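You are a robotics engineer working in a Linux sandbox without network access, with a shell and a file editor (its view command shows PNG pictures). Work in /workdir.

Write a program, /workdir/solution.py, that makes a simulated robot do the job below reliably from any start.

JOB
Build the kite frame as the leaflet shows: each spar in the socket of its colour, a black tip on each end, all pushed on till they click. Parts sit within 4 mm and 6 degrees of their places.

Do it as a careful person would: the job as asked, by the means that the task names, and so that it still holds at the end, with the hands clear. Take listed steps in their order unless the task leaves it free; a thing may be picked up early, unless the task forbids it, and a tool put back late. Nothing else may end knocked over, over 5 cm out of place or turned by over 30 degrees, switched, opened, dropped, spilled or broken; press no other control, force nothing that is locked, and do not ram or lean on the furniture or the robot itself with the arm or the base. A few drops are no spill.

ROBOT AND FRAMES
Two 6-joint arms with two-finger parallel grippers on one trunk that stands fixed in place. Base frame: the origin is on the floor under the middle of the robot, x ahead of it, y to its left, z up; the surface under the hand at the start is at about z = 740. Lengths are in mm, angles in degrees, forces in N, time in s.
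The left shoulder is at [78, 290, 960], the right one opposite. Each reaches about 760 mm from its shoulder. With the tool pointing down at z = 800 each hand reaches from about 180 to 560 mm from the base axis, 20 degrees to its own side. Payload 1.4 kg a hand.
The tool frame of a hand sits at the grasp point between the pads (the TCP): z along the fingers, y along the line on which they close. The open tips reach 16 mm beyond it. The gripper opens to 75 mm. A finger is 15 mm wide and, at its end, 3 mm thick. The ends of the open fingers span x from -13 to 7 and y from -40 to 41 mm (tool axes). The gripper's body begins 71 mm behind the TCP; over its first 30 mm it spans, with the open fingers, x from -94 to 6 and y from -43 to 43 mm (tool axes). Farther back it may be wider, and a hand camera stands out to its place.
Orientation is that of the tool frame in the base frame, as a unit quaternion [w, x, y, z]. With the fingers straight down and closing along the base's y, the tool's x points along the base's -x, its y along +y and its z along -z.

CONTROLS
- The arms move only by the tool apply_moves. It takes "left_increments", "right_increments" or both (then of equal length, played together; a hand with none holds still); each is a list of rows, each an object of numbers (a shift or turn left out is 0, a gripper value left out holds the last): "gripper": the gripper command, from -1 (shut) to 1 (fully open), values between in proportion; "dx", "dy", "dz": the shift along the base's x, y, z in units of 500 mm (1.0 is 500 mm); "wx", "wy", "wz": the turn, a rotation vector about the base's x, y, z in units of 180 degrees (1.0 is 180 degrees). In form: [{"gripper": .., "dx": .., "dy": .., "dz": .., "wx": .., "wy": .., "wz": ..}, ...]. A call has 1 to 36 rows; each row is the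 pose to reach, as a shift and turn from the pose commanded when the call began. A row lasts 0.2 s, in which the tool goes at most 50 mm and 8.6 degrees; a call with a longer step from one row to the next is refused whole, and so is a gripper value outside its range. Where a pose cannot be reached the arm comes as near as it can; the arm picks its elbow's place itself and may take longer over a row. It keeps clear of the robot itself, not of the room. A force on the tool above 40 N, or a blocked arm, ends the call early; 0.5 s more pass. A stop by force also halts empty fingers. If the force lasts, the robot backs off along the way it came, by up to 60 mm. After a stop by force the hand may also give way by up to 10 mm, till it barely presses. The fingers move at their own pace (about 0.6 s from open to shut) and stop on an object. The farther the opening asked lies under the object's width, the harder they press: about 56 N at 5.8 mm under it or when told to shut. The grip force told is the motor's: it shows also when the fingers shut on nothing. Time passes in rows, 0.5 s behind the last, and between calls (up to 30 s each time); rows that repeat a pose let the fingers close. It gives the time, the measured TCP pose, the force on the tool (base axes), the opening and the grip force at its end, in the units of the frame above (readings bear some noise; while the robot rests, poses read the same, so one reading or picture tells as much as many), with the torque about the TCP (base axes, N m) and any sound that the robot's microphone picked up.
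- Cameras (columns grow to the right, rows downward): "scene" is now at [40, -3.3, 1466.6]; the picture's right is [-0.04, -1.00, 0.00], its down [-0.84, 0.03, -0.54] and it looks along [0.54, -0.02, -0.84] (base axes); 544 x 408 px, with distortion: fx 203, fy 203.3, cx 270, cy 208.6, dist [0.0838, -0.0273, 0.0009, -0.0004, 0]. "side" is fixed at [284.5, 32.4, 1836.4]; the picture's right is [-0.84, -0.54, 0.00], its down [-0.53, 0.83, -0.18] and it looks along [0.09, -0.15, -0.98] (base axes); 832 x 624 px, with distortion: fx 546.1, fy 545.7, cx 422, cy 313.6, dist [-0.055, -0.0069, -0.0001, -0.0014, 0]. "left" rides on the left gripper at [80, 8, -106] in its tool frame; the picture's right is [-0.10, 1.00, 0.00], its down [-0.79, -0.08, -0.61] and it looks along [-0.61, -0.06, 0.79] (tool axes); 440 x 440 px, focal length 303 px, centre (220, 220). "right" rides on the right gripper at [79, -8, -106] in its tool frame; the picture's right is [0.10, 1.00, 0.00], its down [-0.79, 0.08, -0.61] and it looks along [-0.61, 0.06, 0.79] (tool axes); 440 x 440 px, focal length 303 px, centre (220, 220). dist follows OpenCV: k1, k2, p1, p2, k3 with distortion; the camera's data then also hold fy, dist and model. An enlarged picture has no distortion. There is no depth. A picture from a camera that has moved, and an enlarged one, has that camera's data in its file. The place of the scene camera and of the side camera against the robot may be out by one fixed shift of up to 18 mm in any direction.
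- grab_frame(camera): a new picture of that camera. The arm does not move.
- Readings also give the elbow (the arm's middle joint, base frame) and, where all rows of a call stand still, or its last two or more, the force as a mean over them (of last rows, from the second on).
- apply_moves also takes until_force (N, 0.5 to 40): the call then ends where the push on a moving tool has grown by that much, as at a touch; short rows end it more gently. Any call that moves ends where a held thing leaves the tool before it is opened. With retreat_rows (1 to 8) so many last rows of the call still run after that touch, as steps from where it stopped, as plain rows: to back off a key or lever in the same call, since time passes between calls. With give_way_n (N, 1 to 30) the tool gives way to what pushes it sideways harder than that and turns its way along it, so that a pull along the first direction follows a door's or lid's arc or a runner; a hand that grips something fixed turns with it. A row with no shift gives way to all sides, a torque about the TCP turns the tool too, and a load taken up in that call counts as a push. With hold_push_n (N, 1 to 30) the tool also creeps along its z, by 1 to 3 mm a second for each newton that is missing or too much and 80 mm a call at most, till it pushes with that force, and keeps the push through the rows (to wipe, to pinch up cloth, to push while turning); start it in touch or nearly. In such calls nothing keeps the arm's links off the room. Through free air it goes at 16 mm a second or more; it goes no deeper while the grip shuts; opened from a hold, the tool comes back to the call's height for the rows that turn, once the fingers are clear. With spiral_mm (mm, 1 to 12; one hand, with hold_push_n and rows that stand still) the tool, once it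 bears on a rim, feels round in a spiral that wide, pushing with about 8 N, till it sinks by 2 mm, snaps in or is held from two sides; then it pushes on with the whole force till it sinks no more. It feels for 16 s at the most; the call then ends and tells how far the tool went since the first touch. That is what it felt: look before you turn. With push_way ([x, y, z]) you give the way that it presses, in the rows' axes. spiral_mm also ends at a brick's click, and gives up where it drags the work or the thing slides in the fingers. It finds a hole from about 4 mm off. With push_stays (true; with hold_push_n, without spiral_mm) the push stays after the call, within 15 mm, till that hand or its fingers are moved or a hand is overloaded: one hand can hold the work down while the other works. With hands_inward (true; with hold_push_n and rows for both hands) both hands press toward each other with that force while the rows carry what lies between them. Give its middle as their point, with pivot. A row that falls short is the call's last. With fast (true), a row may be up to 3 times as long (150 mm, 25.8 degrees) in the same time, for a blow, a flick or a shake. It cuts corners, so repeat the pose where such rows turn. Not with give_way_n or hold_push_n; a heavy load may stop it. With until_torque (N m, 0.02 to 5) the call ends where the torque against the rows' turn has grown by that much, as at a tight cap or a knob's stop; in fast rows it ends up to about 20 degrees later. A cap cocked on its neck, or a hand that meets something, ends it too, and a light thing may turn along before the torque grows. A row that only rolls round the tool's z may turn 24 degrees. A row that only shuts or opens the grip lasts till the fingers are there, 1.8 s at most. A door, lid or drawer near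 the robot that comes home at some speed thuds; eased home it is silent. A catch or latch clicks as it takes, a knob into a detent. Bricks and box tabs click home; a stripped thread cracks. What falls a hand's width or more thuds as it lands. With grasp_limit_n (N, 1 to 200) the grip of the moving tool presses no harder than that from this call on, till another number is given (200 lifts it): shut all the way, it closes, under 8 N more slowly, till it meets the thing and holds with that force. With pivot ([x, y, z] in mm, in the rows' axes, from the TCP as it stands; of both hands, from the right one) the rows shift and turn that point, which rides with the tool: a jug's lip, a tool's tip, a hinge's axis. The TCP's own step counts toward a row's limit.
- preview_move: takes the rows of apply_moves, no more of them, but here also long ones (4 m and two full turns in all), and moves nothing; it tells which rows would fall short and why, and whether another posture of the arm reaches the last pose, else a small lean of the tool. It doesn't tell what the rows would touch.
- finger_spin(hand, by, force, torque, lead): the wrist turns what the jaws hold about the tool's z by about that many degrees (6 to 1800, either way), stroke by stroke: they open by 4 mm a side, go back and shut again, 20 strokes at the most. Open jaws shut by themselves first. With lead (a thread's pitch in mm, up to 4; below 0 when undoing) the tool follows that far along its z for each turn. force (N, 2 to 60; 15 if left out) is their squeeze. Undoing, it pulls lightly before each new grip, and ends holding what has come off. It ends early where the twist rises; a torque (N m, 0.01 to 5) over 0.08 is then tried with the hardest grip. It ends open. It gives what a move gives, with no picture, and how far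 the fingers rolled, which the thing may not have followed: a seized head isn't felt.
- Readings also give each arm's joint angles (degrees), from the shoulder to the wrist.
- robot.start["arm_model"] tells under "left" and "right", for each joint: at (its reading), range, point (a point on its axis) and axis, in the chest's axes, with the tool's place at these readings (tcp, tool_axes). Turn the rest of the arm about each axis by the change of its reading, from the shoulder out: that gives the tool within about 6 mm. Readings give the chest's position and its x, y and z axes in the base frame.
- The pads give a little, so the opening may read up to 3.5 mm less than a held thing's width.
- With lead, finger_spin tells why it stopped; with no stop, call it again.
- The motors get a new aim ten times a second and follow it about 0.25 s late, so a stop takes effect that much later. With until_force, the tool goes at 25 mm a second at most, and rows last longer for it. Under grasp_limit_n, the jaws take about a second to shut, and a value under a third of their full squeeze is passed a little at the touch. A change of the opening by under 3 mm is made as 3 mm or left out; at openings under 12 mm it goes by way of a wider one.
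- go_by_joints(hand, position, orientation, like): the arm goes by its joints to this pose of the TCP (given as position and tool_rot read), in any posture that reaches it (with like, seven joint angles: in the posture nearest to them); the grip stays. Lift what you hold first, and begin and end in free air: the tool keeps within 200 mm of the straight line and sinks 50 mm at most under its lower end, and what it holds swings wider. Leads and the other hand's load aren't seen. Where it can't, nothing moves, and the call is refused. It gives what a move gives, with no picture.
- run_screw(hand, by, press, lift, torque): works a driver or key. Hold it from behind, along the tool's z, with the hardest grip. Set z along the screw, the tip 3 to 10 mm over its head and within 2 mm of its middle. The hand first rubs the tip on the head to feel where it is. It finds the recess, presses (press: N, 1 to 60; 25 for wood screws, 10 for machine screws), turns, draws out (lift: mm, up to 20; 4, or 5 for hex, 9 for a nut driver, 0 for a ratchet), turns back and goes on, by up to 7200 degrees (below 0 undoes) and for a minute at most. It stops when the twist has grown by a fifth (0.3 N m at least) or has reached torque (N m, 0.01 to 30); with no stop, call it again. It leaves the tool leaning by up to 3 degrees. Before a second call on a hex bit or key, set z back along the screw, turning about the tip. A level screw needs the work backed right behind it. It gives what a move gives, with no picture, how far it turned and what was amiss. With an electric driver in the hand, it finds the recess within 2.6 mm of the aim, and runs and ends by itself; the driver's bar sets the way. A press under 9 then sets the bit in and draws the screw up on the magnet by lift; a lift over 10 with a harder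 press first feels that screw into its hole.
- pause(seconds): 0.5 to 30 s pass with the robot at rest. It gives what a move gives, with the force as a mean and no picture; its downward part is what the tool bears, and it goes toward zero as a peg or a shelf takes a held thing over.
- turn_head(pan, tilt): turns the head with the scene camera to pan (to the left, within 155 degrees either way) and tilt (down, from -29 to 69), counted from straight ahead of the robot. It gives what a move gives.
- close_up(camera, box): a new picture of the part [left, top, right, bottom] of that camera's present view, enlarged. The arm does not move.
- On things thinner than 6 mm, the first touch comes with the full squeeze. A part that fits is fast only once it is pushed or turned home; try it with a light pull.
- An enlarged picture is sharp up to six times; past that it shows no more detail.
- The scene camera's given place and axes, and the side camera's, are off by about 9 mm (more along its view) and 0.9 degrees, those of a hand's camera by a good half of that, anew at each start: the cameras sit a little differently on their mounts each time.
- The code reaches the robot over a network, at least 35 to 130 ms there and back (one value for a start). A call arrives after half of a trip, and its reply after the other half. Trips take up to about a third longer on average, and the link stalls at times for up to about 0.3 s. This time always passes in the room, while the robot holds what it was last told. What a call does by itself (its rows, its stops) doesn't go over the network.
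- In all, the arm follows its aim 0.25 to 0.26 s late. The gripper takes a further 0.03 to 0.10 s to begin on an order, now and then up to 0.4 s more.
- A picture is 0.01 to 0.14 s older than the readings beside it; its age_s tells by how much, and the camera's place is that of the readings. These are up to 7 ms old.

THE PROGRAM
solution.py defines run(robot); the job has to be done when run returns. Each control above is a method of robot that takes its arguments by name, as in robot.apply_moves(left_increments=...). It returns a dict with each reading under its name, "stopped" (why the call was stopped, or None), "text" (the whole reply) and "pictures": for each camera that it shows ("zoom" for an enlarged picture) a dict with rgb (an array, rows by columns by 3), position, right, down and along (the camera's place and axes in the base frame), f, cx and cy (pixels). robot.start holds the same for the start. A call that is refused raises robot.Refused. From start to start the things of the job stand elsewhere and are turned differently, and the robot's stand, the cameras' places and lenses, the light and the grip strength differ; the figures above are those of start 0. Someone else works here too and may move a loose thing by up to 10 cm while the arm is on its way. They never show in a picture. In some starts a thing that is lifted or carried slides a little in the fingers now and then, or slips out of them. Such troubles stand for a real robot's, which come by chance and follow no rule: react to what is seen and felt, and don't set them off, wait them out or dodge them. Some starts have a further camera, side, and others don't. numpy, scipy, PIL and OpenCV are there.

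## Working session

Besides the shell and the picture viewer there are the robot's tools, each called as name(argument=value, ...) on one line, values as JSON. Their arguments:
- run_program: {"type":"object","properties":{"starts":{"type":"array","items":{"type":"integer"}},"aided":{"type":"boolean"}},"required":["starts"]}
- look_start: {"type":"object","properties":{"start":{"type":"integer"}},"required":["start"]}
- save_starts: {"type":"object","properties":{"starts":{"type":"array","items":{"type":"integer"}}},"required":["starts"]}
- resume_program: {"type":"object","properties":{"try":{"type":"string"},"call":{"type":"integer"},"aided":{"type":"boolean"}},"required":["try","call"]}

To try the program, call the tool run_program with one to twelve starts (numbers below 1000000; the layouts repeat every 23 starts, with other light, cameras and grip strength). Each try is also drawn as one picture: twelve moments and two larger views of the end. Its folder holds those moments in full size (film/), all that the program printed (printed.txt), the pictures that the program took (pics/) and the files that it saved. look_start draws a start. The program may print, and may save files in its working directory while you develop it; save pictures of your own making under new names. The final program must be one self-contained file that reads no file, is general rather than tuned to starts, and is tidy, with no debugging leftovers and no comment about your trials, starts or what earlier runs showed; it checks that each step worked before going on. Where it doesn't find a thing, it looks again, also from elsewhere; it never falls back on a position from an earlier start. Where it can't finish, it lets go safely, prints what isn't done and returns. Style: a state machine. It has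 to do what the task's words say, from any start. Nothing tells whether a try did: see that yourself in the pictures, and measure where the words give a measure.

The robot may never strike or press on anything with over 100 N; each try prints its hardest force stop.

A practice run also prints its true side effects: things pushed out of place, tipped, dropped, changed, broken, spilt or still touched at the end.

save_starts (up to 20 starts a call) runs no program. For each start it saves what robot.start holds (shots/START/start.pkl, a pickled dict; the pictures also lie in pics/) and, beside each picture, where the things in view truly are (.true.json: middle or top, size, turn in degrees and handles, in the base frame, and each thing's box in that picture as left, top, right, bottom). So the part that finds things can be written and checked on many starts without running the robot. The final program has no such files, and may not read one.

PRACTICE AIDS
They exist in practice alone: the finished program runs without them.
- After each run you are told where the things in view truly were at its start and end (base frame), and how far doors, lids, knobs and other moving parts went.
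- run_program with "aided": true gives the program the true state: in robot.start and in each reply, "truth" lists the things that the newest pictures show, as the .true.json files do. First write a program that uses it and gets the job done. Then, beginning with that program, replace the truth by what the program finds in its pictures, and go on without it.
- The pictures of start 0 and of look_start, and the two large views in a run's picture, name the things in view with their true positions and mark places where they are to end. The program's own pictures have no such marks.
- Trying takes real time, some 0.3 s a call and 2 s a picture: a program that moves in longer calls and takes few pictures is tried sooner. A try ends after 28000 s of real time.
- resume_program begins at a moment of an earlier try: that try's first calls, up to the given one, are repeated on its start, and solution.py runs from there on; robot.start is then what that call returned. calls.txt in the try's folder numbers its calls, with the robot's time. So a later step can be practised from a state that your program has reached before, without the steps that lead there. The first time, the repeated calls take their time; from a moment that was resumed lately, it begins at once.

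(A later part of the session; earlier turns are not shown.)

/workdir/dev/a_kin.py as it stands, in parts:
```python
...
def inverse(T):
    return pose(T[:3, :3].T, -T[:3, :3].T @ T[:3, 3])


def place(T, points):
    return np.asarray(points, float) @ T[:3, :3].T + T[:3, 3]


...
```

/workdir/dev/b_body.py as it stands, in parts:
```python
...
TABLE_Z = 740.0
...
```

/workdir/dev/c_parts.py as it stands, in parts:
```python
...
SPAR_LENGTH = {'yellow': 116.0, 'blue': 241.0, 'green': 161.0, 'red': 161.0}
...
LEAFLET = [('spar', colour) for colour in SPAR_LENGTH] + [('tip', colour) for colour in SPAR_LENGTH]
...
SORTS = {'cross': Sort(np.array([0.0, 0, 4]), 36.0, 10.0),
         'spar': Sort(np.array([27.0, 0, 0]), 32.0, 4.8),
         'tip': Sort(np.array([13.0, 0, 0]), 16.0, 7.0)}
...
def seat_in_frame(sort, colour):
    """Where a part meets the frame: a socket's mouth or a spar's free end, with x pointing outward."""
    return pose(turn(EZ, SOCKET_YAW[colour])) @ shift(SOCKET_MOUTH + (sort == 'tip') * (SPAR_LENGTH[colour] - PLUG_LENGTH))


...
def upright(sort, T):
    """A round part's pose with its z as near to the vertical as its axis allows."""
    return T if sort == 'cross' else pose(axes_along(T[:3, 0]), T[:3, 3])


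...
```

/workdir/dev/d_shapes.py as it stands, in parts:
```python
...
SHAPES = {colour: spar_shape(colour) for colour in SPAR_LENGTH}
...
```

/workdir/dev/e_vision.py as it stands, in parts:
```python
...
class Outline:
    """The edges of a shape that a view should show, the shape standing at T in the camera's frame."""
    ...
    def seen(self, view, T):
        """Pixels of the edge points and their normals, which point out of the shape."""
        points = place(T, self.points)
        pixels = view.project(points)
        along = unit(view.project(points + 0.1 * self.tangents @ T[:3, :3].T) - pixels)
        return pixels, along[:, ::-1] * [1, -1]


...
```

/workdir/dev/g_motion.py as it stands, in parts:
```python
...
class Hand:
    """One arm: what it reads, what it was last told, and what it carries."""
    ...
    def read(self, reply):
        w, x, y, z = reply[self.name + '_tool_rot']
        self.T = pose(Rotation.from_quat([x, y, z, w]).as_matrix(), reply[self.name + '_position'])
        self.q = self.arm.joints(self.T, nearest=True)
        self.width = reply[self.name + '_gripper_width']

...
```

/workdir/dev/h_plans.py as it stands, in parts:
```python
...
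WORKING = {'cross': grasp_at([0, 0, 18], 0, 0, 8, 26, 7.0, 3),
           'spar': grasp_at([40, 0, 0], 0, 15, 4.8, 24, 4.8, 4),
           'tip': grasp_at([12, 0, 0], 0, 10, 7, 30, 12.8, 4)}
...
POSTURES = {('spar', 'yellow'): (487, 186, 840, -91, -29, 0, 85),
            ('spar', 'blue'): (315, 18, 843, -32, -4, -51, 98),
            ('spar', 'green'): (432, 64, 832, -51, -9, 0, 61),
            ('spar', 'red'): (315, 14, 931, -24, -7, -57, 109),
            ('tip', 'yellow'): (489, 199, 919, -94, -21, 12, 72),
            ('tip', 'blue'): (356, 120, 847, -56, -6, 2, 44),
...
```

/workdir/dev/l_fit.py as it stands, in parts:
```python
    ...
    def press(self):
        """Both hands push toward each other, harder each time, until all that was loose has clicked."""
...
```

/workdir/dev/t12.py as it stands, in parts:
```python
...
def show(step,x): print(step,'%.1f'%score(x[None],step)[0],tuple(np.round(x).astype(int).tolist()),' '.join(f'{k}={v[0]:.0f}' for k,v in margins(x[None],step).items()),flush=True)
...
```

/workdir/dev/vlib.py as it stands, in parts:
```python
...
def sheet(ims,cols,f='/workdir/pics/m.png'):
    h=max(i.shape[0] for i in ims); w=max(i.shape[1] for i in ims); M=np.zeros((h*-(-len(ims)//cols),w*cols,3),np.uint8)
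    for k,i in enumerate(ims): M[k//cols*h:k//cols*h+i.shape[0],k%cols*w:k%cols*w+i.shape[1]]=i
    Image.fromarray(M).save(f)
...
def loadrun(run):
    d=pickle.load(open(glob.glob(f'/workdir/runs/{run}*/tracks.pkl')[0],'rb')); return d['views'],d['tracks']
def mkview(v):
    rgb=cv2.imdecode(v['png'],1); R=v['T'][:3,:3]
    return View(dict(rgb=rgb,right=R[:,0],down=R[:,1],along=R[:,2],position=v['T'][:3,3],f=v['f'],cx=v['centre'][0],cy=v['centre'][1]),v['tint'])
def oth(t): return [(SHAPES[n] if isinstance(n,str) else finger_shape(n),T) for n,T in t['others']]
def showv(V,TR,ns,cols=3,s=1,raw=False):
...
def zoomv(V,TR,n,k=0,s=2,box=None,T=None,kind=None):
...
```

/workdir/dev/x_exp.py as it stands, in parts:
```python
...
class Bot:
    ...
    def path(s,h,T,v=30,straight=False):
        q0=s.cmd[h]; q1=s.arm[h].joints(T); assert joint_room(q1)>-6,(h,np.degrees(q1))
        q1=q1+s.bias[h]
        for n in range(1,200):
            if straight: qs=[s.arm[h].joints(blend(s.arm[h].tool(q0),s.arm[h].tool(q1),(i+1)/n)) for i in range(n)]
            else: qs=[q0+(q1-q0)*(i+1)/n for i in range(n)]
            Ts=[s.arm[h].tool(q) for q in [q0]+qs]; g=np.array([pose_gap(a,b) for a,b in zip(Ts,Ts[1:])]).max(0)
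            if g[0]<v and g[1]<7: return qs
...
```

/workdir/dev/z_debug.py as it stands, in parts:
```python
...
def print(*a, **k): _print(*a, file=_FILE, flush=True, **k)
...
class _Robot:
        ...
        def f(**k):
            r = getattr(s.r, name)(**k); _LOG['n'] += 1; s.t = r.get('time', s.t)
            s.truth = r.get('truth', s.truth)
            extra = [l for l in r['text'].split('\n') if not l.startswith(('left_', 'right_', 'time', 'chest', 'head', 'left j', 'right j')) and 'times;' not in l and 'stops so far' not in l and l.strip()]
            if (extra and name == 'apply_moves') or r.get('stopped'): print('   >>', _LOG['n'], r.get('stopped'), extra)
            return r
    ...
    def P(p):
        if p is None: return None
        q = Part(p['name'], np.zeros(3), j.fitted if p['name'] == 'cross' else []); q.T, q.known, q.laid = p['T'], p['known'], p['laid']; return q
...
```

```bash
cd /workdir/dev; cat > t35.py <<'E'
# implied in-hand depth when the part sits in its seat
exec(open('/workdir/dev/vlib.py').read())
import re
for d in sorted(sum((glob.glob(f'/workdir/runs/{r}*') for r in sys.argv[1:]),[])):
    run=os.path.basename(d); V,TR=loadrun(run); L=open(d+'/log.txt').read()
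    first=None; out=[]
    for i,t in enumerate(TR):
        nm='spar' if t['name'] in SPAR_LENGTH else t['name']
        tool=V[t['view']]['tools']['right'][0]
        if t['state'] in ('present','align') and nm in ('spar','tip'):
            last=inverse(tool)@t['T']; sort=nm; col=t['name']
            if t['state']=='present' and t['spread']==8: first=last
        if t['state']=='insert':
            m=re.search(r'v%d %s .*\nseen.*\n(?:.*\n){0,3}?press.*snap'%(t['view'],t['name']),L)
            if not m: continue
            meant=inverse(WORKING[sort].T); eye=place(inverse(meant)@inverse(tool),V[t['view']]['T'][:3,3])
            S=inverse(meant)@inverse(tool)@t['T']@(seat_in_frame('spar',col) if sort=='spar' else np.eye(4))
            a=(inverse(meant)@first)[:3,3]; b=(inverse(meant)@last)[:3,3]
            p=S[:3,3]-S[:3,0]*(12 if sort=='tip' else 15)
            out.append(f"{col[:3]} z1 {a[2]:5.1f} zl {b[2]:5.1f} seat {p[2]:5.1f} |")
    print(run[-3:],' '.join(o for o in out if not o.startswith('tip'))); print('   ',' '.join(o for o in out if o.startswith('tip')))
print(eye)
E
export OMP_NUM_THREADS=1; python3 t35.py 028 029 | cut -c1-210
```

```text
rt0 yel z1  -0.8 zl  -2.5 seat  -2.3 | blu z1  -3.6 zl  -3.7 seat  -4.1 | gre z1  -2.8 zl  -2.8 seat  -4.0 | red z1  -2.6 zl  -3.1 seat  -3.5 |
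    tip z1   0.3 zl  -1.4 seat  -2.4 | tip z1  -2.3 zl  -3.9 seat  -2.3 | tip z1  -0.8 zl  -2.5 seat  -2.7 | tip z1  -1.9 zl  -3.8 seat  -5.5 |
t14 yel z1  -4.2 zl  -4.6 seat  -4.2 | blu z1  -4.4 zl  -3.8 seat  -4.7 | gre z1  -4.7 zl  -4.8 seat  -3.9 | red z1  -2.4 zl  -2.6 seat  -2.7 |
    tip z1  -2.0 zl  -3.3 seat  -1.6 | tip z1  -1.7 zl  -3.5 seat  -1.3 | tip z1  -4.2 zl  -3.4 seat  -2.0 | tip z1  -1.3 zl  -3.2 seat  -3.8 |
rt3 yel z1  -3.0 zl  -2.5 seat  -3.6 | blu z1  -3.2 zl  -2.7 seat  -3.1 | gre z1  -1.5 zl  -1.2 seat  -2.2 | red z1  -0.8 zl  -0.6 seat  -1.1 |
    tip z1   0.5 zl  -1.5 seat  -1.2 | tip z1  -0.5 zl  -2.8 seat  -0.1 | tip z1  -2.5 zl  -4.5 seat  -3.0 | tip z1  -2.8 zl  -4.5 seat  -1.6 |
rt5 yel z1  -4.2 zl  -4.6 seat  -5.0 | blu z1  -2.3 zl  -1.6 seat  -3.3 | gre z1  -3.9 zl  -3.5 seat  -4.4 | red z1  -0.9 zl  -0.4 seat  -0.4 |
    tip z1  -3.0 zl  -4.2 seat  -5.3 | tip z1  -3.7 zl  -4.6 seat  -4.3 | tip z1  -3.4 zl  -4.4 seat  -3.8 | tip z1  -3.5 zl  -2.6 seat  -2.8 |
101 yel z1  -3.3 zl  -3.8 seat  -2.9 | blu z1  -3.1 zl  -1.9 seat  -2.4 | gre z1  -3.3 zl  -2.0 seat  -1.5 | red z1  -3.3 zl  -3.1 seat  -3.6 |
    
102 yel z1  -1.9 zl  -3.6 seat  -6.9 | blu z1  -4.3 zl  -4.7 seat  -5.0 | gre z1  -2.9 zl  -3.8 seat  -3.6 | red z1  -3.0 zl  -3.2 seat  -4.4 |
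    
103 
    
104 yel z1  -1.9 zl  -4.1 seat  -4.4 | blu z1  -3.0 zl  -3.2 seat  -3.2 | gre z1  -2.8 zl  -3.3 seat  -3.3 | red z1  -3.2 zl  -3.6 seat  -3.5 |
    tip z1  -2.7 zl  -3.7 seat  -4.7 | tip z1  -1.6 zl  -5.0 seat  -1.6 | tip z1  -2.5 zl  -3.7 seat  -4.3 | tip z1  -1.8 zl  -0.8 seat  -3.2 |
105 
    
106 
    
107 yel z1  -3.4 zl  -4.2 seat  -3.6 | blu z1  -3.3 zl  -2.5 seat  -2.6 | gre z1  -1.5 zl  -1.2 seat  -1.0 | red z1  -3.6 zl  -3.7 seat  -3.9 |
    tip z1   1.0 zl   2.5 seat  -2.1 | tip z1  -2.4 zl  -3.1 seat  -2.7 | tip z1   1.5 zl  -3.6 seat  -0.5 | tip z1  -1.2 zl   1.4 seat  -3.5 |
108 
    
109 yel z1  -3.6 zl  -4.1 seat  -5.2 | blu z1  -3.9 zl  -3.9 seat  -4.5 | gre z1  -4.0 zl  -4.0 seat  -3.8 | red z1  -4.1 zl  -4.0 seat  -3.9 |
    tip z1  -2.3 zl  -3.3 seat  -5.1 | tip z1  -3.3 zl  -7.6 seat  -4.3 | tip z1  -3.6 zl  -8.4 seat  -3.7 | tip z1  -3.4 zl  -4.8 seat  -6.8 |
110 yel z1  -4.4 zl  -6.3 seat  -6.3 | blu z1  -2.9 zl  -2.1 seat  -2.7 | gre z1  -2.6 zl  -2.6 seat  -3.6 | red z1  -5.7 zl  -5.5 seat  -6.7 |
    tip z1  -3.6 zl  -4.7 seat  -6.6 | tip z1  -3.1 zl  -4.5 seat  -3.1 | tip z1  -3.3 zl  -4.3 seat  -3.9 | tip z1  -0.9 zl  -2.7 seat  -1.7 |
111 yel z1  -3.7 zl  -4.5 seat  -4.6 | blu z1  -3.1 zl  -2.8 seat  -3.4 | gre z1  -3.3 zl  -3.8 seat  -5.1 | red z1  -3.7 zl  -4.1 seat  -4.2 |
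    
112 yel z1  -3.2 zl  -4.3 seat  -3.7 | blu z1  -3.1 zl  -2.3 seat  -2.1 | gre z1  -4.2 zl  -4.0 seat  -3.7 | red z1  -3.9 zl  -3.7 seat  -3.9 |
    tip z1  -2.2 zl  -0.4 seat  -4.4 | tip z1  -1.6 zl  -1.9 seat  -1.4 |
[-49.21  -8.52 134.02]
```

```bash
cd /workdir/dev; sed -n '/^\[32[0-9] .*present/,/^\[39[0-9]/p' ../runs/029_start111/log.txt | cut -c1-110 | head -70; python3 - <<'E'
exec(open('/workdir/dev/vlib.py').read())
V,TR=loadrun('029_start111')
print([(t['view'],t['name']) for t in TR if t['state']=='insert'])
E
```

```text
[(29, 'cross'), (40, 'cross'), (56, 'cross'), (64, 'cross'), (88, 'end'), (95, 'end'), (103, 'end'), (111, 'end')]
```

```bash
cd /workdir/dev; grep -n 'v70 ' ../runs/029_start111/log.txt | head -1; awk '/v70 /{p=1} p{print} /v96 /{exit}' ../runs/029_start111/log.txt | cut -c1-100 | grep -v 'tip [01]' | head -80; python3 - <<'E'
exec(open('/workdir/dev/vlib.py').read())
V,TR=loadrun('029_start111')
showv(V,TR,[70,72,87,88,94,95],3,1)
E
```

```text
255:      v70 tip 0.78 d [-1.8  0.  -3.2] a 2.6
      v71 cross 0.78 d [-0.   0.  -0.1] a 0.1
      v72 end 0.88 d [ 2.1 29.9 18.1] a 2.8
      closed [14.3  3.2  4.4]
[325 t=647] align   
      v73 end 0.91 d [ -4.6 -12.    1.9] a 1.5
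      closed [7.4 0.1 0.2]
      v74 end 0.91 d [ 0.2 -0.7  0.2] a 0.5
      closed [ 5.8 -0.4 -0.5]
      v75 end 0.91 d [ 0.2 -0.   0.1] a 0.1
      closed [ 6.7  0.1 -0.5]
      v76 end 0.91 d [ 0.1 -0.1  0.1] a 0.0
      closed [ 7.7 -0.1 -0. ]
      v77 end 0.91 d [-0.1  0.3 -0.2] a 0.1
[334 t=658] insert   
crossed [-3.4  2.   1.2]
in [-5.2  2.5  1.5]
[337 t=666] align   
      v78 end 0.91 d [ 1.4  2.4 -0.6] a 0.0
      closed [6.7 0.5 1.5]
      v79 end 0.91 d [-2.4 -2.3  0.4] a 0.4
      closed [ 7.4 -0.4 -1.3]
      v80 end 0.90 d [-0.1 -0.3  0.1] a 0.1
      closed [6.9 0.4 0.5]
      v81 end 0.91 d [ 0.3 -0.2  0.2] a 0.1
[344 t=674] insert   
crossed [-3.2  0.4 -0.3]
in [-3.9  1.1 -0.3]
[347 t=683] align   
      v82 end 0.92 d [ 2.1  1.9 -0.8] a 0.2
      closed [6.  0.1 0.4]
      v83 end 0.91 d [-2.3 -1.2  0.3] a 0.4
      closed [ 6.5 -0.2 -0.4]
      v84 end 0.91 d [ 0.2 -0.5  0.3] a 0.2
[352 t=688] insert   
crossed [-9.7  3.8 -1.6]
in [-25.1   5.   -1.5]
[355 t=696] align   
      v85 end 0.88 d [ 2.6  1.  -0.9] a 0.8
      closed [ 7.   0.2 -0.1]
      v86 end 0.90 d [-2.3 -1.2  0.6] a 0.6
      closed [ 6.7 -0.6 -0.7]
      v87 end 0.91 d [ 0.1 -0.2 -0. ] a 0.1
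[360 t=702] insert   
crossed [-5.6 -4.5  1.1]
in [-12.3  -5.1   1.7]
      v88 end 0.93 d [-0.  -1.4  0.1] a 0.6
seen [-12.3  -3.9   1.7]
[363 t=707] press   
press 23 [-12.5  -3.7   1.7] {}
press 25 [-12.5  -3.6   1.5] {}
press 27 [-13.1  -3.3   2.2] {}
[366 t=721] test   
pull [-0.3 -3.  -1.1]
test: the part is not fast
[367 t=724] recover   
[370 t=733] present   
      v90 cross 0.80 d [-0.7  0.1 -0.1] a 0.3
      v91 end 0.92 d [ 2.7 24.2 18.5] a 0.4
      closed [13.9  2.   4.8]
[377 t=749] align   
      v92 end 0.92 d [-4.5 -8.6  2.1] a 1.8
      closed [7.3 0.6 0.9]
      v93 end 0.92 d [ 0.2 -0.5 -0.2] a 0.6
      closed [ 7.3 -0.5 -0.6]
      v94 end 0.91 d [-0.   0.3 -0. ] a 0.3
[382 t=754] insert   
crossed [-5.7 -4.6  0.6]
in [-14.6  -5.9   2.4]
      v95 end 0.92 d [-0.  -1.2  0.8] a 0.1
seen [-14.6  -4.7   1.7]
[385 t=759] press   
press 23 [-15.   -4.3   1.6] {}
press 25 [-15.5  -4.4   1.4] {}
press 27 [-16.   -4.3   1.4] {}
[388 t=773] test   
pull [ 2.  -4.1 -3.8]
test: the part is not fast
[389 t=776] recover   
[392 t=786] present   
```

View /workdir/pics/m.png

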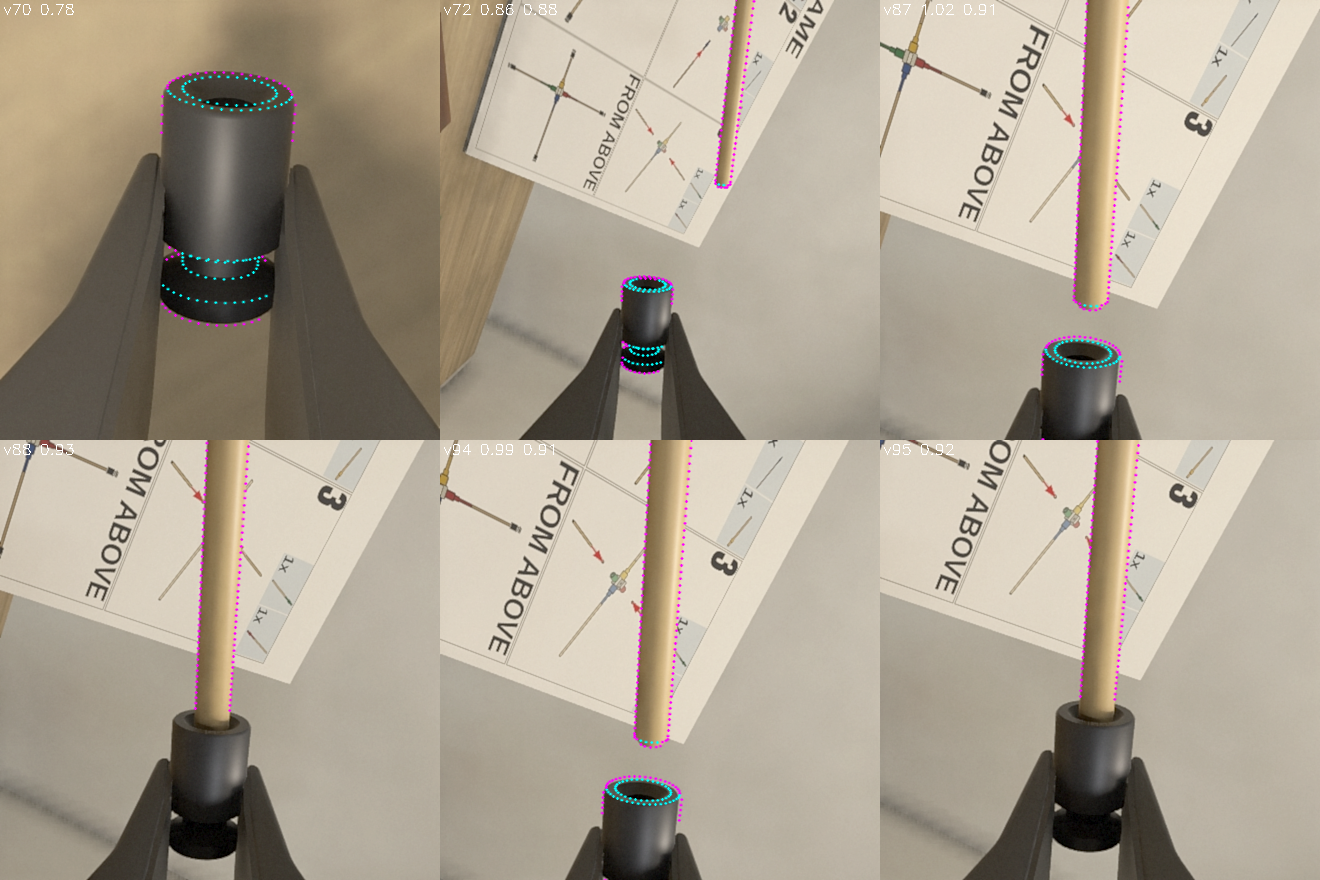

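```bash
cd /workdir/dev; cat > t36.py <<'E'
# predicted vs gauged in-hand offset
exec(open('/workdir/dev/vlib.py').read())
acc={'spar':[],'tip':[]}
for d in sorted(sum((glob.glob(f'/workdir/runs/{r}*') for r in sys.argv[1:]),[])):
    D=pickle.load(open(d+'/tracks.pkl','rb')); V,TR,M=D['views'],D['tracks'],D['moves']; st=pickle.load(open(d+'/start.pkl','rb')); arm=Hand('right',st).arm
    lastv=None
    for i,t in enumerate(TR):
        nm='spar' if t['name'] in SPAR_LENGTH else t['name']
        if t['state']=='pick' and nm!='cross': lastv=t['view']
        if t['state']=='present' and t['spread']==8 and nm in acc and lastv is not None:
            near=max([u for u in TR if u['view']==lastv],key=lambda u:u['support']); far=max([u for u in TR if u['view']<lastv and u['spread']==32 and u['state']=='pick'][-2:],key=lambda u:(u['view'],u['support']))
            ms=[m for m in M if m['call']>=V[lastv]['call']][:2]
            meant=inverse(WORKING[nm].T); P=upright(nm,near['T'])
            o=[(inverse(meant)@inverse(arm.tool(m['after']['right'][1]))@P) for m in ms]
            g=inverse(meant)@inverse(V[t['view']]['tools']['right'][0])@t['T']; f=inverse(P)@upright(nm,far['T'])
            row=[f[0,3],f[2,3],o[0][0,3],o[0][2,3],o[1][0,3],o[1][2,3],g[0,3],g[2,3],np.degrees(np.arcsin(o[1][2,0])),np.degrees(np.arcsin(g[2,0])),np.degrees(np.arcsin(P[2,0])),place(P,SORTS[nm].middle)[2]-TABLE_Z-SORTS[nm].lying]; lastv=None
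            if t['support']>.6: acc[nm].append(row)
print('far-near x z | slid x z | gripped x z | gauge x z | pitch pred, gauge, on table | height')
for k,a in acc.items():
    a=np.array(a); print(k,len(a)); print(a.mean(0).round(1)); print(a.std(0).round(1)); print(' gauge-pred x',(a[:,6]-a[:,4]).mean().round(1),(a[:,6]-a[:,4]).std().round(1),'corr with z',np.corrcoef(a[:,6]-a[:,4],a[:,7]-a[:,5])[0,1].round(2),np.polyfit(a[:,7]-a[:,5],a[:,6]-a[:,4],1))
print(np.array(acc['tip']).round(0)[:40:2])
E
export OMP_NUM_THREADS=1; python3 t36.py 028 029 | cut -c1-210; cat b_body.py | head -30; grep -n 'FINGER_\|TABLE_Z =' a_kin.py b_body.py
```

```text
far-near x z | slid x z | gripped x z | gauge x z | pitch pred, gauge, on table | height
spar 51
[ 0.1  0.3 -3.7 -3.3 -3.4 -3.1 -4.2 -3.3 -0.2  0.1 -1.9 -1.7]
[2.1 1.2 1.7 0.9 1.7 0.9 1.8 1.1 0.4 1.3 2.1 3.2]
 gauge-pred x -0.8 1.0 corr with z -0.09 [-0.1 -0.8]
tip 38
[ 1.1 -1.7 -2.8 -3.5 -2.6 -3.3 -4.7 -2.1 -0.2  0.4  1.1 -2.6]
[3.  2.3 1.8 1.  1.8 0.9 2.1 1.2 0.4 1.5 2.4 1.9]
 gauge-pred x -2.1 2.0 corr with z -0.28 [-0.38 -1.66]
[[-2.  1. -2. -5. -1. -5. -2. -1.  1. -2.  0. -5.]
 [-1. -4. -5. -4. -5. -4. -6. -1. -1. -1.  0. -3.]
 [-1. -4. -6. -5. -6. -4. -6. -2. -1. -0. -1. -4.]
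 [-2. -2. -4. -5. -4. -5. -5. -2. -1. -1. -1. -3.]
 [ 0. -0. -3. -3. -2. -3. -4. -1. -0.  0.  0. -4.]
 [ 3. -4. -4. -3. -4. -3. -6. -0. -0. -3.  4. -6.]
 [-1.  1. -1. -3. -1. -3. -6. -3. -0.  2.  1. -1.]
 [ 3. -1. -4. -3. -3. -3. -4. -4. -0. -1.  2. -3.]
 [ 0. -2. -3. -3. -3. -2. -4. -1. -0. -1.  2. -3.]
 [-3.  0. -2. -3. -2. -3. -2. -3. -0.  0. -2. -1.]
 [-3.  1. -2. -3. -1. -3. -1. -2.  0. -0. -3. -1.]
 [ 0. -7. -2. -2. -2. -2. -5. -1. -0.  1.  0.  1.]
 [ 1. -1. -4. -2. -4. -2. -5.  1. -1. -0.  0. -2.]
 [ 5. -4. -5. -2. -4. -2. -6. -2. -1. -1.  7. -5.]
 [ 7. -4. -2. -2. -3. -2. -9. -3. -0.  3.  5. -5.]
 [ 6. -4. -1. -3. -0. -3. -3. -3.  0.  0.  5. -4.]
 [ 3. -0. -5. -4. -5. -3. -7. -3. -0. -1.  5. -2.]
 [ 4. -1. -3. -3. -3. -3. -8. -1. -0.  2.  1. -2.]
 [-2. -4. -1. -3. -2. -3. -3. -2.  0.  1. -2. -1.]]

# ------------------------------------------------------------ robot's body
TABLE_Z = 740.0
CLUTTER_Z = TABLE_Z + 40  # nothing that lies on the table stands higher
STIFFNESS = np.array([80.0, 80.0, 80.0, 10.0, 10.0, 10.0]) * 1000  # N mm per radian
FINGER_END = 16.0
FINGER_APEX = np.array([5.5, 1.2, 15.7])  # the point of a finger that its camera sees highest


def hand_balls(opening, side):
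    """Balls (x, y, z, radius) in the tool frame that cover the fingers, the gripper and its camera."""
    half = opening / 2
    finger = np.array([[2, 2, 11, 5], [-3, 3, 0, 9], [-2, 6, -14, 9], [-19, 5, -13, 8], [-7, 13, -33, 14],
                       [-32, 11, -33, 13], [-58, 14, -46, 13], [-83, 14, -52, 13], [-8, 18, -52, 14]], float)
    finger[:, 1] += half
    body = [[x, y, -65, 21] for x in (-79, -44, -9) for y in (-28, 0, 28)]
    body += [[-44, 0, -95, 33], [-44, 0, -125, 33], [-82, 0, -90, 19]]
    body += [[x, 6 * side, -114, 9] for x in (5, 25, 45, 62)] + [[87, 9 * side, -114, 20]]
    return np.vstack([finger, finger * [1, -1, 1, 1], body])


def link_balls(arm, q):
    """Balls over the links of an arm, the wrist's first."""
    shoulder, elbow, wrist, hand, _ = arm.chain(q)
    fifth = (axis_turns(2, q[..., 0]) @ axis_turns(1, q[..., 1] + q[..., 2] + q[..., 3]))[..., 0]
    balls = [(hand, 42), (hand - 42 * fifth, 38), (hand + 30 * fifth, 36), ((hand + wrist) / 2, 45), (wrist, 48)]
    balls += [(wrist + (elbow - wrist) * part, 45) for part in (0.2, 0.4, 0.6, 0.8)] + [(elbow, 58)]
    balls += [(elbow + (shoulder - elbow) * part, 48) for part in (0.25, 0.5, 0.75, 1.0)]
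    return np.stack([np.concatenate([p, np.full(p.shape[:-1] + (1,), float(r))], -1) for p, r in balls], -2)

b_body.py:3:TABLE_Z = 740.0
b_body.py:6:FINGER_END = 16.0
b_body.py:7:FINGER_APEX = np.array([5.5, 1.2, 15.7])  # the point of a finger that its camera sees highest
```

```bash
cd /workdir/dev; python3 - <<'E'
exec(open('/workdir/dev/vlib.py').read())
ims=[]
for run,ns in (('029_start109',[107,109,110]),('029_start110',[77,78,155,156]),('029_start111',[65,66,67])):
    V,TR=loadrun(run)
    for n in ns:
        ts=[t for t in TR if t['view']==n]; k=int(np.argmax([t['support'] for t in ts])); print(run,n,ts[0]['state'],[round(t['support'],2) for t in ts])
        im=zoomv(V,TR,n,k,1) if 0 else None
        v=mkview(V[n]); im=((v.rgb/255)**.6*255).astype(np.uint8).copy(); C=inverse(v.T); t=ts[k]
        o=Outline(v,SHAPES[t['name']],C@t['T'],[(a,C@b) for a,b in oth(t)]); px,_=o.seen(v,C@t['T'])
        for p in px: cv2.circle(im,tuple(int(round(x)) for x in p*4),3,(255,0,255),-1,cv2.LINE_AA,2)
        c=px.mean(0).astype(int).clip(150,290); im=im[c[1]-150:c[1]+150,c[0]-140:c[0]+140].copy(); cv2.putText(im,f'{run[-3:]} v{n}',(3,14),0,.5,(255,255,255),1); ims.append(im)
sheet(ims,5)
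E
```

```text
029_start109 107 pick [np.float64(0.87), np.float64(0.55)]
029_start109 109 pick [np.float64(0.86), np.float64(0.52)]
029_start109 110 present [np.float64(0.97)]
029_start110 77 pick [np.float64(0.83), np.float64(0.48)]
029_start110 78 present [np.float64(0.44)]
029_start110 155 pick [np.float64(0.75), np.float64(0.41)]
029_start110 156 present [np.float64(0.35)]
029_start111 65 pick [np.float64(0.73), np.float64(0.48)]
029_start111 66 pick [np.float64(0.72), np.float64(0.48)]
029_start111 67 present [np.float64(0.58)]
```

View /workdir/pics/m.png

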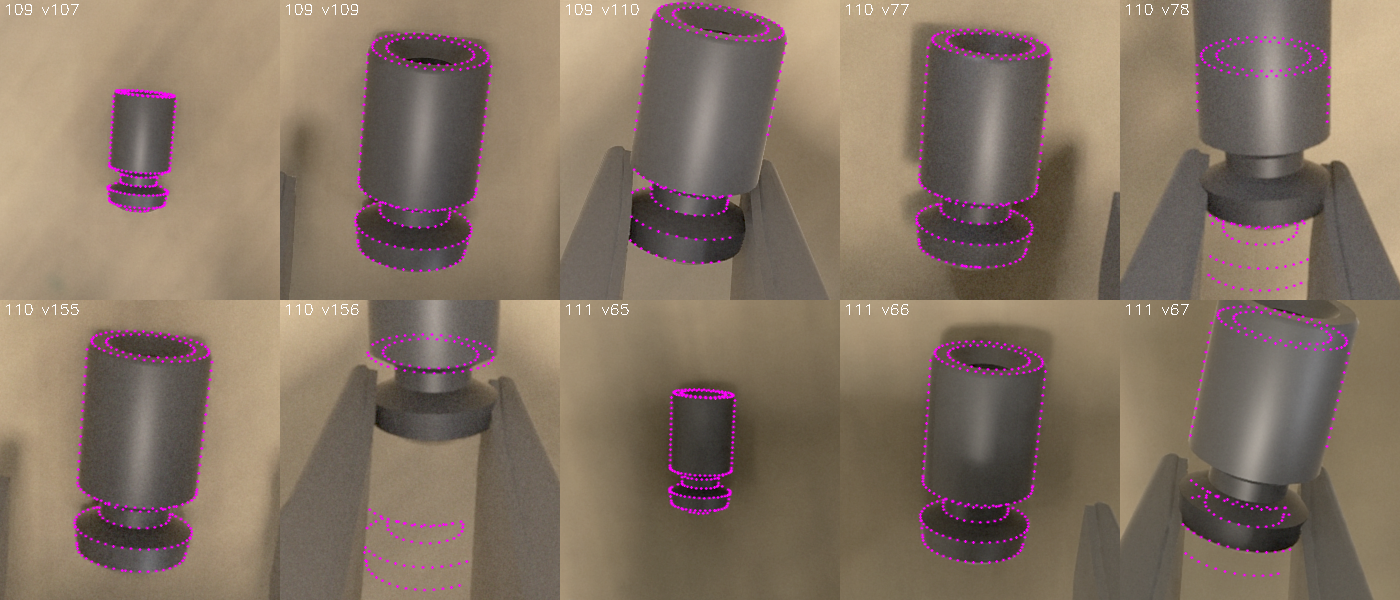

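```bash
cd /workdir/dev; sed -e "s/if t\['support'\]>.6: acc\[nm\].append(row)/acc[nm].append(row)\n            if nm=='tip' and (t['support']<.6 or row[6]-row[4]<-3.5): print(d[-3:],t['view'],np.round(row,0),'width %.1f'%ms[1]['after']['right'][2],V[t['view']]['tools']['right'][1])/" t36.py | head -n -4 > /tmp/t.py; python3 /tmp/t.py 028 029
```

```text
rt0 65 [ -6.   8.  -1. -14.  -1. -14.   1.   1.   1.  -1.  10. -15.] width 12.6 12.5
rt0 93 [ 0. -1. -2. -5. -2. -6. -5. -2.  0.  1. -1. -4.] width 12.6 12.6
t14 68 [-2. -1. -1. -6. -1. -5. -7. -2. -0.  4.  1. -5.] width 12.7 12.7
t14 75 [ 1. -6. -2. -3. -2. -3. -8. -3. -0.  5.  1. -5.] width 13.0 13.0
rt3 86 [-1.  4. -0. -5.  0. -5. -7.  1.  1.  4. -1. -2.] width 12.6 12.6
rt3 123 [-1.  1. -1. -3. -1. -3. -6. -3. -0.  2.  1. -1.] width 12.6 12.6
rt5 171 [ 3. -1. -4. -3. -3. -3. -9. -2. -0. -1.  2. -3.] width 12.6 12.6
104 80 [-3. -0. -4. -2. -3. -2. -8. -1. -0.  1. -3. -0.] width 12.6 12.6
107 82 [ 0. -7. -2. -2. -2. -2. -5. -1. -0.  1.  0.  1.] width 12.6 12.6
109 110 [ 7. -4. -2. -2. -3. -2. -9. -3. -0.  3.  5. -5.] width 12.9 12.6
109 114 [ 6. -4. -4. -2. -4. -2. -7. -2. -0.  1.  6. -5.] width 12.6 12.6
110 71 [ 6. -4. -6. -2. -6. -1. -8. -2. -1. -4.  5. -6.] width 12.6 12.6
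110 78 [ 3. -3. -3. -2. -3. -2. -3. -4. -0. -3.  2. -3.] width 12.4 12.4
110 156 [ 4. -3. -2. -4. -2. -4.  3.  1. -0.  0.  3. -0.] width 12.4 12.4
110 160 [ 4. -1. -3. -3. -3. -3. -8. -1. -0.  2.  1. -2.] width 12.4 12.4
111 67 [  0.  -0.  -4.  -3.  -5.  -3. -10.   1.  -1.   2.   2.  -2.] width 12.5 12.5
```

```bash
cd /workdir/dev; tail -22 ../runs/029_start104/log.txt | cut -c1-420; echo; grep -A3 -B3 '>> 266' ../runs/029_start102/log.txt | cut -c1-600; echo; grep -A12 -B4 '>> 621' ../runs/029_start110/log.txt | cut -c1-200
```

```text
      v118 tip 0.94 d [-0.3  0.8  0.8] a 0.1
      v118 end 0.82 d [0.1 0.6 0.5] a 0.6
[480 t=939] insert   
crossed [-4.4 -1.6  0.1]
in [-12.   -1.7  -0.4]
      v119 end 0.85 d [ 0.   0.6 -0.7] a 0.4
seen [-12.   -2.4   0.4]
[483 t=944] press   
   >> 484 stopped in row 11 (left hand): the arm was blocked; the commanded pose is now the measured one ['heard: snap', 'stopped in row 11 (left hand): the arm was blocked; the commanded pose is now the measured one']
press 23 [-13.9  -4.5  -0.4] {'snap': 1}
[485 t=950] test   
   >> 486 None ['heard: pop']
pull [-12.7  -2.1  -6.3]
   >> 487 None ['heard: snap']
[487 t=954] release   
[490 t=960] put_down   
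[490 t=960] lay   left
   >> 495 None ['heard: pop']
   >> 496 None ['heard: snap']
    laid cross [380. 140. 754.] [ 8.7 -5.   0. ]
[497 t=974] finish   
The kite frame is built.

      v63 cross 0.80 d [-2.5  1.3  2.8] a 2.4
seen [-13.2   0.1  -0. ]
[265 t=500] press   
   >> 266 stopped in row 11 (left hand): the arm was blocked; the commanded pose is now the measured one ['left hand out of reach, approached as far as the arm can: row 10 (row 10: the arm would meet the other arm; short by 19.0 mm and 4.0 degrees)', 'heard: snap', 'stopped in row 11 (left hand): the arm was blocked; the commanded pose is now the measured one']
press 19 [-15.4   1.6  -0.5] {'snap': 1}
[267 t=506] test   
pull [-11.1  -2.1   0.1]

in [-11.2  -0.3   1.3]
      v166 end 0.67 d [-0.  -1.4  0.9] a 0.3
seen [-11.2   1.1   0.4]
[620 t=1194] press   
   >> 621 stopped in row 11 (left hand): the arm was blocked; the commanded pose is now the measured one ['heard: snap, pop', 'stopped in row 11 (left hand): the arm was blocked; the commanded pose is
press 23 [-13.5   1.6  -1.8] {'snap': 1, 'pop': 1}
   >> 623 stopped in row 10 (left hand): the arm was blocked; the commanded pose is now the measured one ['heard: snap', 'stopped in row 10 (left hand): the arm was blocked; the commanded pose is now 
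press 25 [-13.9  -1.2  -0.2] {'snap': 2, 'pop': 1}
[624 t=1204] test   
pull [-11.1  -2.1  -4. ]
[626 t=1209] release   
[629 t=1214] put_down   
[629 t=1214] lay   left
    laid cross [500. 140. 754.] [-5.  -8.7  0. ]
[636 t=1227] finish   
The kite frame is built.
```

```bash
cd /workdir/dev; cat t12.py; cat a_kin.py | sed -n 85,167p
```

```text
# offline posture optimiser on the production models
exec(open('/workdir/dev/vlib.py').read())
st=pickle.load(open('shots/3/start.pkl','rb')); HL,HR=Hand('left',st),Hand('right',st)
def ffq(arm,q,F,P):
    sh,el,wr,ha,T=arm.chain(q)
    ac=np.stack([-np.sin(q[:,0]),np.cos(q[:,0]),0*q[:,0]],-1)
    fi=(axis_turns(2,q[:,0])@axis_turns(1,q[:,1]+q[:,2]+q[:,3]))[...,0]
    ax=np.stack([0*ac+EZ,ac,ac,ac,fi,T[:,:3,2]],1); pt=np.stack([0*ac+arm.base,sh,el,wr,ha,ha],1)
    return (ax*np.cross(P[:,None]-pt,F[:,None])).sum(-1)/STIFFNESS
def raygap(c,P,balls):
    d=P-c; L=np.linalg.norm(d,axis=-1,keepdims=True); u=d/L
    v=balls[...,:3]-c[:,None]; t=np.clip((v*u[:,None]).sum(-1),25,L-12)
    return (np.linalg.norm(v-t[...,None]*u[:,None],axis=-1)-balls[...,3]).min(1)
FMAX=float(os.environ.get('FMAX',24))
def margins(x,step):
    sort,col=step; N=len(x); r=np.radians(x[:,3:])
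    F=np.tile(np.eye(4),(N,1,1)); F[:,:3,:3]=axis_turns(2,r[:,0])@axis_turns(1,r[:,1])@axis_turns(0,r[:,2])@turn(EZ,-SOCKET_YAW[col]); F[:,:3,3]=x[:,:3]
    Ro=np.tile(np.eye(4),(N,1,1)); Ro[:,:3,:3]=axis_turns(0,r[:,3]); S=F@seat_in_frame(sort,col); P=S@Ro; u=S[:,:3,0]; M=S[:,:3,3]
    fitted=LEAFLET[:LEAFLET.index(step)]; H=WORKING['cross'].T; G=WORKING[sort].T
    part=Part(col if sort=='spar' else 'tip',np.zeros(3))
    BH=Body(HL,7,carry(inverse(H),frame_balls(fitted))); BI=Body(HR,13,carry(inverse(G),part.balls())); BO=Body(HR,30)
    home=P@shift(-16)@G; look=(home if sort=='spar' else P@shift(8)@G)@shift(z=-55); out=P@shift(12)@G
    TI=[home,out,look,out@shift(z=-55),home@shift(z=-55)]
    qH=HL.arm.joints(F@H); qI=[HR.arm.joints(T) for T in TI]; m={}
    qHf=qH+ffq(HL.arm,qH,FMAX*u,M); qIf=qI[0]+ffq(HR.arm,qI[0],-FMAX*u,M)
    m['jH']=joint_room(qH)-4; m['jI']=np.min([joint_room(q) for q in qI],0)-8; m['jF']=np.minimum(joint_room(qHf)+3,joint_room(qIf))
    qH,qHf,qIf=[np.nan_to_num(q) for q in (qH,qHf,qIf)]; qI=[np.nan_to_num(q) for q in qI]
    hb=carry(F@H,hand_balls(8,1)); fb=carry(F,frame_balls(fitted)); oH,lH,kH=BH.at(qH); Hall=np.concatenate([hb,lH],1)
    ib=hand_balls(26,-1); body=ib[np.r_[4:9,13:len(ib)]]; g=[];gf=[];room=[]
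    for T,q in zip(TI,qI):
        o,l,k=BI.at(q); pb=carry(T@inverse(G),part.balls()[1:]); g.append(ball_gap(np.concatenate([carry(T,ib),l,pb],1),Hall))
        gf.append(ball_gap(np.concatenate([carry(T,body),l],1),fb))
        mm=BI.margins(q,BH.at(qH)); room.append(mm[:,:6].min(1))
    m['look']=BI.margins(qI[2],BH.at(qH))[:,6]+18
    m['hands']=np.min(g,0)*.8; m['frame']=np.min(gf,0)
    room.append(BH.margins(qH,BI.at(qI[0]))[:,:6].min(1)); m['room']=np.min(room,0)*.7+10
    m['wrist']=(np.minimum(ball_gap(kH,BI.at(qI[0])[2])-25,ball_gap(BH.at(qHf)[2],BI.at(qIf)[2]))-155)*.5
    def core(h,q): return np.concatenate([carry(h.arm.tool(q),hand_balls(5,SIDE[h.name])[18:]),link_balls(h.arm,q)[:,:8]],1)
    g=[]; a0,b0=core(HL,qH),core(HR,qI[0]); pl=[]
    for k in (.25,.45,.65,.82,1):
        ql,qr=qH+k*(qHf-qH),qI[0]+k*(qIf-qI[0]); a,b=core(HL,ql),core(HR,qr); g+=[ball_gap(a,b),ball_gap(a,b0),ball_gap(a0,b)]
    m['pass']=(np.min(g,0)-4)*.7
    m['plate']=np.minimum(Body(HR,5).margins(qIf,BH.at(qH))[:,3:6].min(1),Body(HL,5).margins(qHf,BI.at(qI[0]))[:,3:6].min(1))*.7+3
    cI=(P@shift(6)@G@np.array([80,-8,-106,1.]))[:,:3]; cL=(look@np.array([80,-8,-106,1.]))[:,:3]
    m['see']=np.minimum(raygap(cI,M-6*u,hb),raygap(cL,M-8*u,hb))*1.5+5
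    m['_ffmm']=np.maximum(np.linalg.norm(HL.arm.tool(qHf)[:,:3,3]-(F@H)[:,:3,3],axis=1),np.linalg.norm(HR.arm.tool(qIf)[:,:3,3]-home[:,:3,3],axis=1))
    m['_down']=np.degrees(np.arccos(-unit(M-cI)[:,2]))
    return m
def score(x,step):
    m=margins(x,step); v=np.nan_to_num(np.array([a for k,a in m.items() if k[0]!='_']),nan=-100)
    return -4*np.log(np.exp(-np.clip(v,-300,40)/4).sum(0))-.03*(x[:,2]-800)-.03*(abs(x[:,4])+abs(x[:,5]))-.01*m['_ffmm']-.06*np.maximum(m["_down"],50)
LO=np.array([300,-200,790,-180,-90,-110,-180.]); HI=np.array([620,380,1100,180,90,110,180.])
def solve(step,seed=0,n=100,it=60):
    r=np.random.default_rng(seed); X=r.uniform(LO,HI,(3000,7)); X[:15]=np.clip(np.array(POSTURES[step])+r.normal(size=(15,7))*[40,40,20,12,8,8,12],LO,HI)
    S=score(X,step); k=np.argsort(-S)[:n]; X,S=X[k],S[k]
    for i in range(it):
        a,b,d=(X[r.integers(0,n,n)] for _ in range(3)); best=X[np.argsort(-S)[r.integers(0,max(3,n//5),n)]]
        Y=X+.6*(best-X)+.6*(b-d); Y=np.where(r.random((n,7))<.9,Y,X); Y=np.clip(Y,LO,HI); T=score(Y,step)
        w=T>S; X[w]=Y[w]; S[w]=T[w]
    return X[S.argmax()]
def show(step,x): print(step,'%.1f'%score(x[None],step)[0],tuple(np.round(x).astype(int).tolist()),' '.join(f'{k}={v[0]:.0f}' for k,v in margins(x[None],step).items()),flush=True)
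if __name__=='__main__':
  for step in [tuple(a.split(':')) for a in sys.argv[1:]] or LEAFLET:
    show(step,np.array(POSTURES[step],float))
    for seed in range(2): show(step,solve(step,seed))
            float(np.degrees(np.linalg.norm(rotvec(A[:3, :3] @ B[:3, :3].T)))))


# -------------------------------------------------------------- kinematics
SHOULDER_OUT, UPPER_ARM, FOREARM, WRIST = 20.0, 264.0, 252.24, 74.0
FOREARM_BEND = np.radians(13.76)
TCP_FROM_WRIST = np.array([44.0, 0.0, 166.3])
JOINT_LOW = np.radians([-140, -88, 20, -88, -88, -118])  # the elbow is never quite stretched
JOINT_HIGH = np.radians([140, 118, 175, 88, 88, 118])


def axis_turns(axis, angles):
    c, s = np.cos(angles), np.sin(angles)
    R = np.zeros(np.shape(angles) + (3, 3))
    i, j = (axis + 1) % 3, (axis + 2) % 3
    R[..., axis, axis] = 1
    R[..., i, i] = R[..., j, j] = c
    R[..., j, i], R[..., i, j] = s, -s
    return R


class Arm:
    """Closed-form kinematics of one arm; every method also takes stacks of poses or angles."""

    def __init__(self, base):
        self.base = np.asarray(base, float)

    def chain(self, q):
        """Shoulder, elbow, wrist and hand joints, and the tool pose."""
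        q = np.asarray(q, float)
        out = np.stack([np.cos(q[..., 0]), np.sin(q[..., 0]), 0 * q[..., 0]], -1)

        def link(length, lean):
            return length * (np.sin(lean)[..., None] * out + np.cos(lean)[..., None] * EZ)

        pitch = q[..., 1] + q[..., 2] + q[..., 3]
        shoulder = self.base + SHOULDER_OUT * out
        elbow = shoulder + link(UPPER_ARM, q[..., 1])
        wrist = elbow + link(FOREARM, q[..., 1] + q[..., 2] - FOREARM_BEND)
        hand = wrist + link(WRIST, pitch)
        R = axis_turns(2, q[..., 0]) @ axis_turns(1, pitch) @ axis_turns(0, q[..., 4]) @ axis_turns(2, q[..., 5])
        T = np.zeros(q.shape[:-1] + (4, 4))
        T[..., :3, :3], T[..., :3, 3], T[..., 3, 3] = R, hand + R @ TCP_FROM_WRIST, 1
        return shoulder, elbow, wrist, hand, T

    def tool(self, q):
        return self.chain(q)[-1]

    def joints(self, T, nearest=False):
        """Joint angles with the elbow up; unless the nearest will do, not a number out of reach."""
        R = T[..., :3, :3]
        hand = T[..., :3, 3] - R @ TCP_FROM_WRIST - self.base
        q0 = np.arctan2(hand[..., 1], hand[..., 0])
        M = axis_turns(2, -q0) @ R
        q4 = -np.arcsin(np.clip(M[..., 1, 2], -1, 1))
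        q5 = np.arctan2(M[..., 1, 0], M[..., 1, 1])
        pitch = np.arctan2(M[..., 0, 2], M[..., 2, 2]) % (2 * np.pi)
        r = np.hypot(hand[..., 0], hand[..., 1]) - SHOULDER_OUT - WRIST * np.sin(pitch)
        z = hand[..., 2] - WRIST * np.cos(pitch)
        cosine = (r * r + z * z - UPPER_ARM ** 2 - FOREARM ** 2) / (2 * UPPER_ARM * FOREARM)
        bend = np.where((np.abs(cosine) <= 1) | nearest, np.arccos(np.clip(cosine, -1, 1)), np.nan)
        q1 = np.arctan2(r, z) - np.arctan2(FOREARM * np.sin(bend), UPPER_ARM + FOREARM * np.cos(bend))
        q2 = bend + FOREARM_BEND
        return np.stack([q0, q1, q2, pitch - q1 - q2, q4, q5], -1)

    def jacobian(self, q):
        """Shift (mm) and turn (radians) of the tool per radian of each joint."""
        shoulder, elbow, wrist, hand, T = self.chain(q)
        across = np.array([-np.sin(q[0]), np.cos(q[0]), 0])
        fifth = axis_turns(2, q[0]) @ axis_turns(1, q[1] + q[2] + q[3]) @ EX
        axes = np.array([EZ, across, across, across, fifth, T[:3, 2]])
        points = np.array([self.base, shoulder, elbow, wrist, hand, hand])
        return np.vstack([np.cross(axes, T[:3, 3] - points).T, axes.T])


def joint_room(q):
    """Degrees left to the nearest joint limit."""
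    room = np.degrees(np.minimum(q - JOINT_LOW, JOINT_HIGH - q).min(-1))
    return np.where(np.isnan(room), -90.0, room)


def within_limits(q, degrees):
    return np.clip(q, JOINT_LOW + np.radians(degrees), JOINT_HIGH - np.radians(degrees))
```

```bash
cd /workdir/dev; grep -h -A2 "heard: .*pop" ../runs/02[6-9]*/log.txt | cut -c1-110 | head -50; grep -ho "heard: [^']*" ../runs/02[6-9]*/log.txt | sort | uniq -c; python3 t12.py tip:red spar:red 2>&1 | head -0; python3 - <<'E'
__name__='x'
exec(open('/workdir/dev/t12.py').read())
for s in LEAFLET: show(s,np.array(POSTURES[s],float))
E
```

```text
   >> 1019 None ['heard: pop']
    laid cross [420. 400. 754.] [10.  0.  0.]
[1021 t=2068] finish   
--
   >> 521 None ['heard: pop']
in [-12.4   3.2   3.3]
      v147 end 0.98 d [-0.1  2.9  3.6] a 1.2
--
   >> 417 None ['heard: pop']
   >> 418 None ['heard: snap']
    laid cross [480. 340. 754.] [ 5.  -8.7  0. ]
--
   >> 486 None ['heard: pop']
pull [-12.7  -2.1  -6.3]
   >> 487 None ['heard: snap']
--
   >> 495 None ['heard: pop']
   >> 496 None ['heard: snap']
    laid cross [380. 140. 754.] [ 8.7 -5.   0. ]
--
   >> 621 stopped in row 11 (left hand): the arm was blocked; the commanded pose is now the measured one ['hea
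press 23 [-13.5   1.6  -1.8] {'snap': 1, 'pop': 1}
   >> 623 stopped in row 10 (left hand): the arm was blocked; the commanded pose is now the measured one ['hea
--
   >> 454 None ['heard: pop']
   >> 455 None ['heard: snap']
    laid cross [400. 260. 754.] [9.7 2.6 0. ]
--
   >> 370 None ['heard: pop']
   >> 371 None ['heard: snap']
    laid cross [420. 180. 754.] [-5.  -8.7  0. ]
      7 heard: pop
    129 heard: snap
      1 heard: snap, pop
      1 heard: thudTraceback (most recent call last):
  File "<stdin>", line 2, in <module>
  File "<string>", line 3, in <module>
FileNotFoundError: [Errno 2] No such file or directory: 'shots/3/start.pkl'
```

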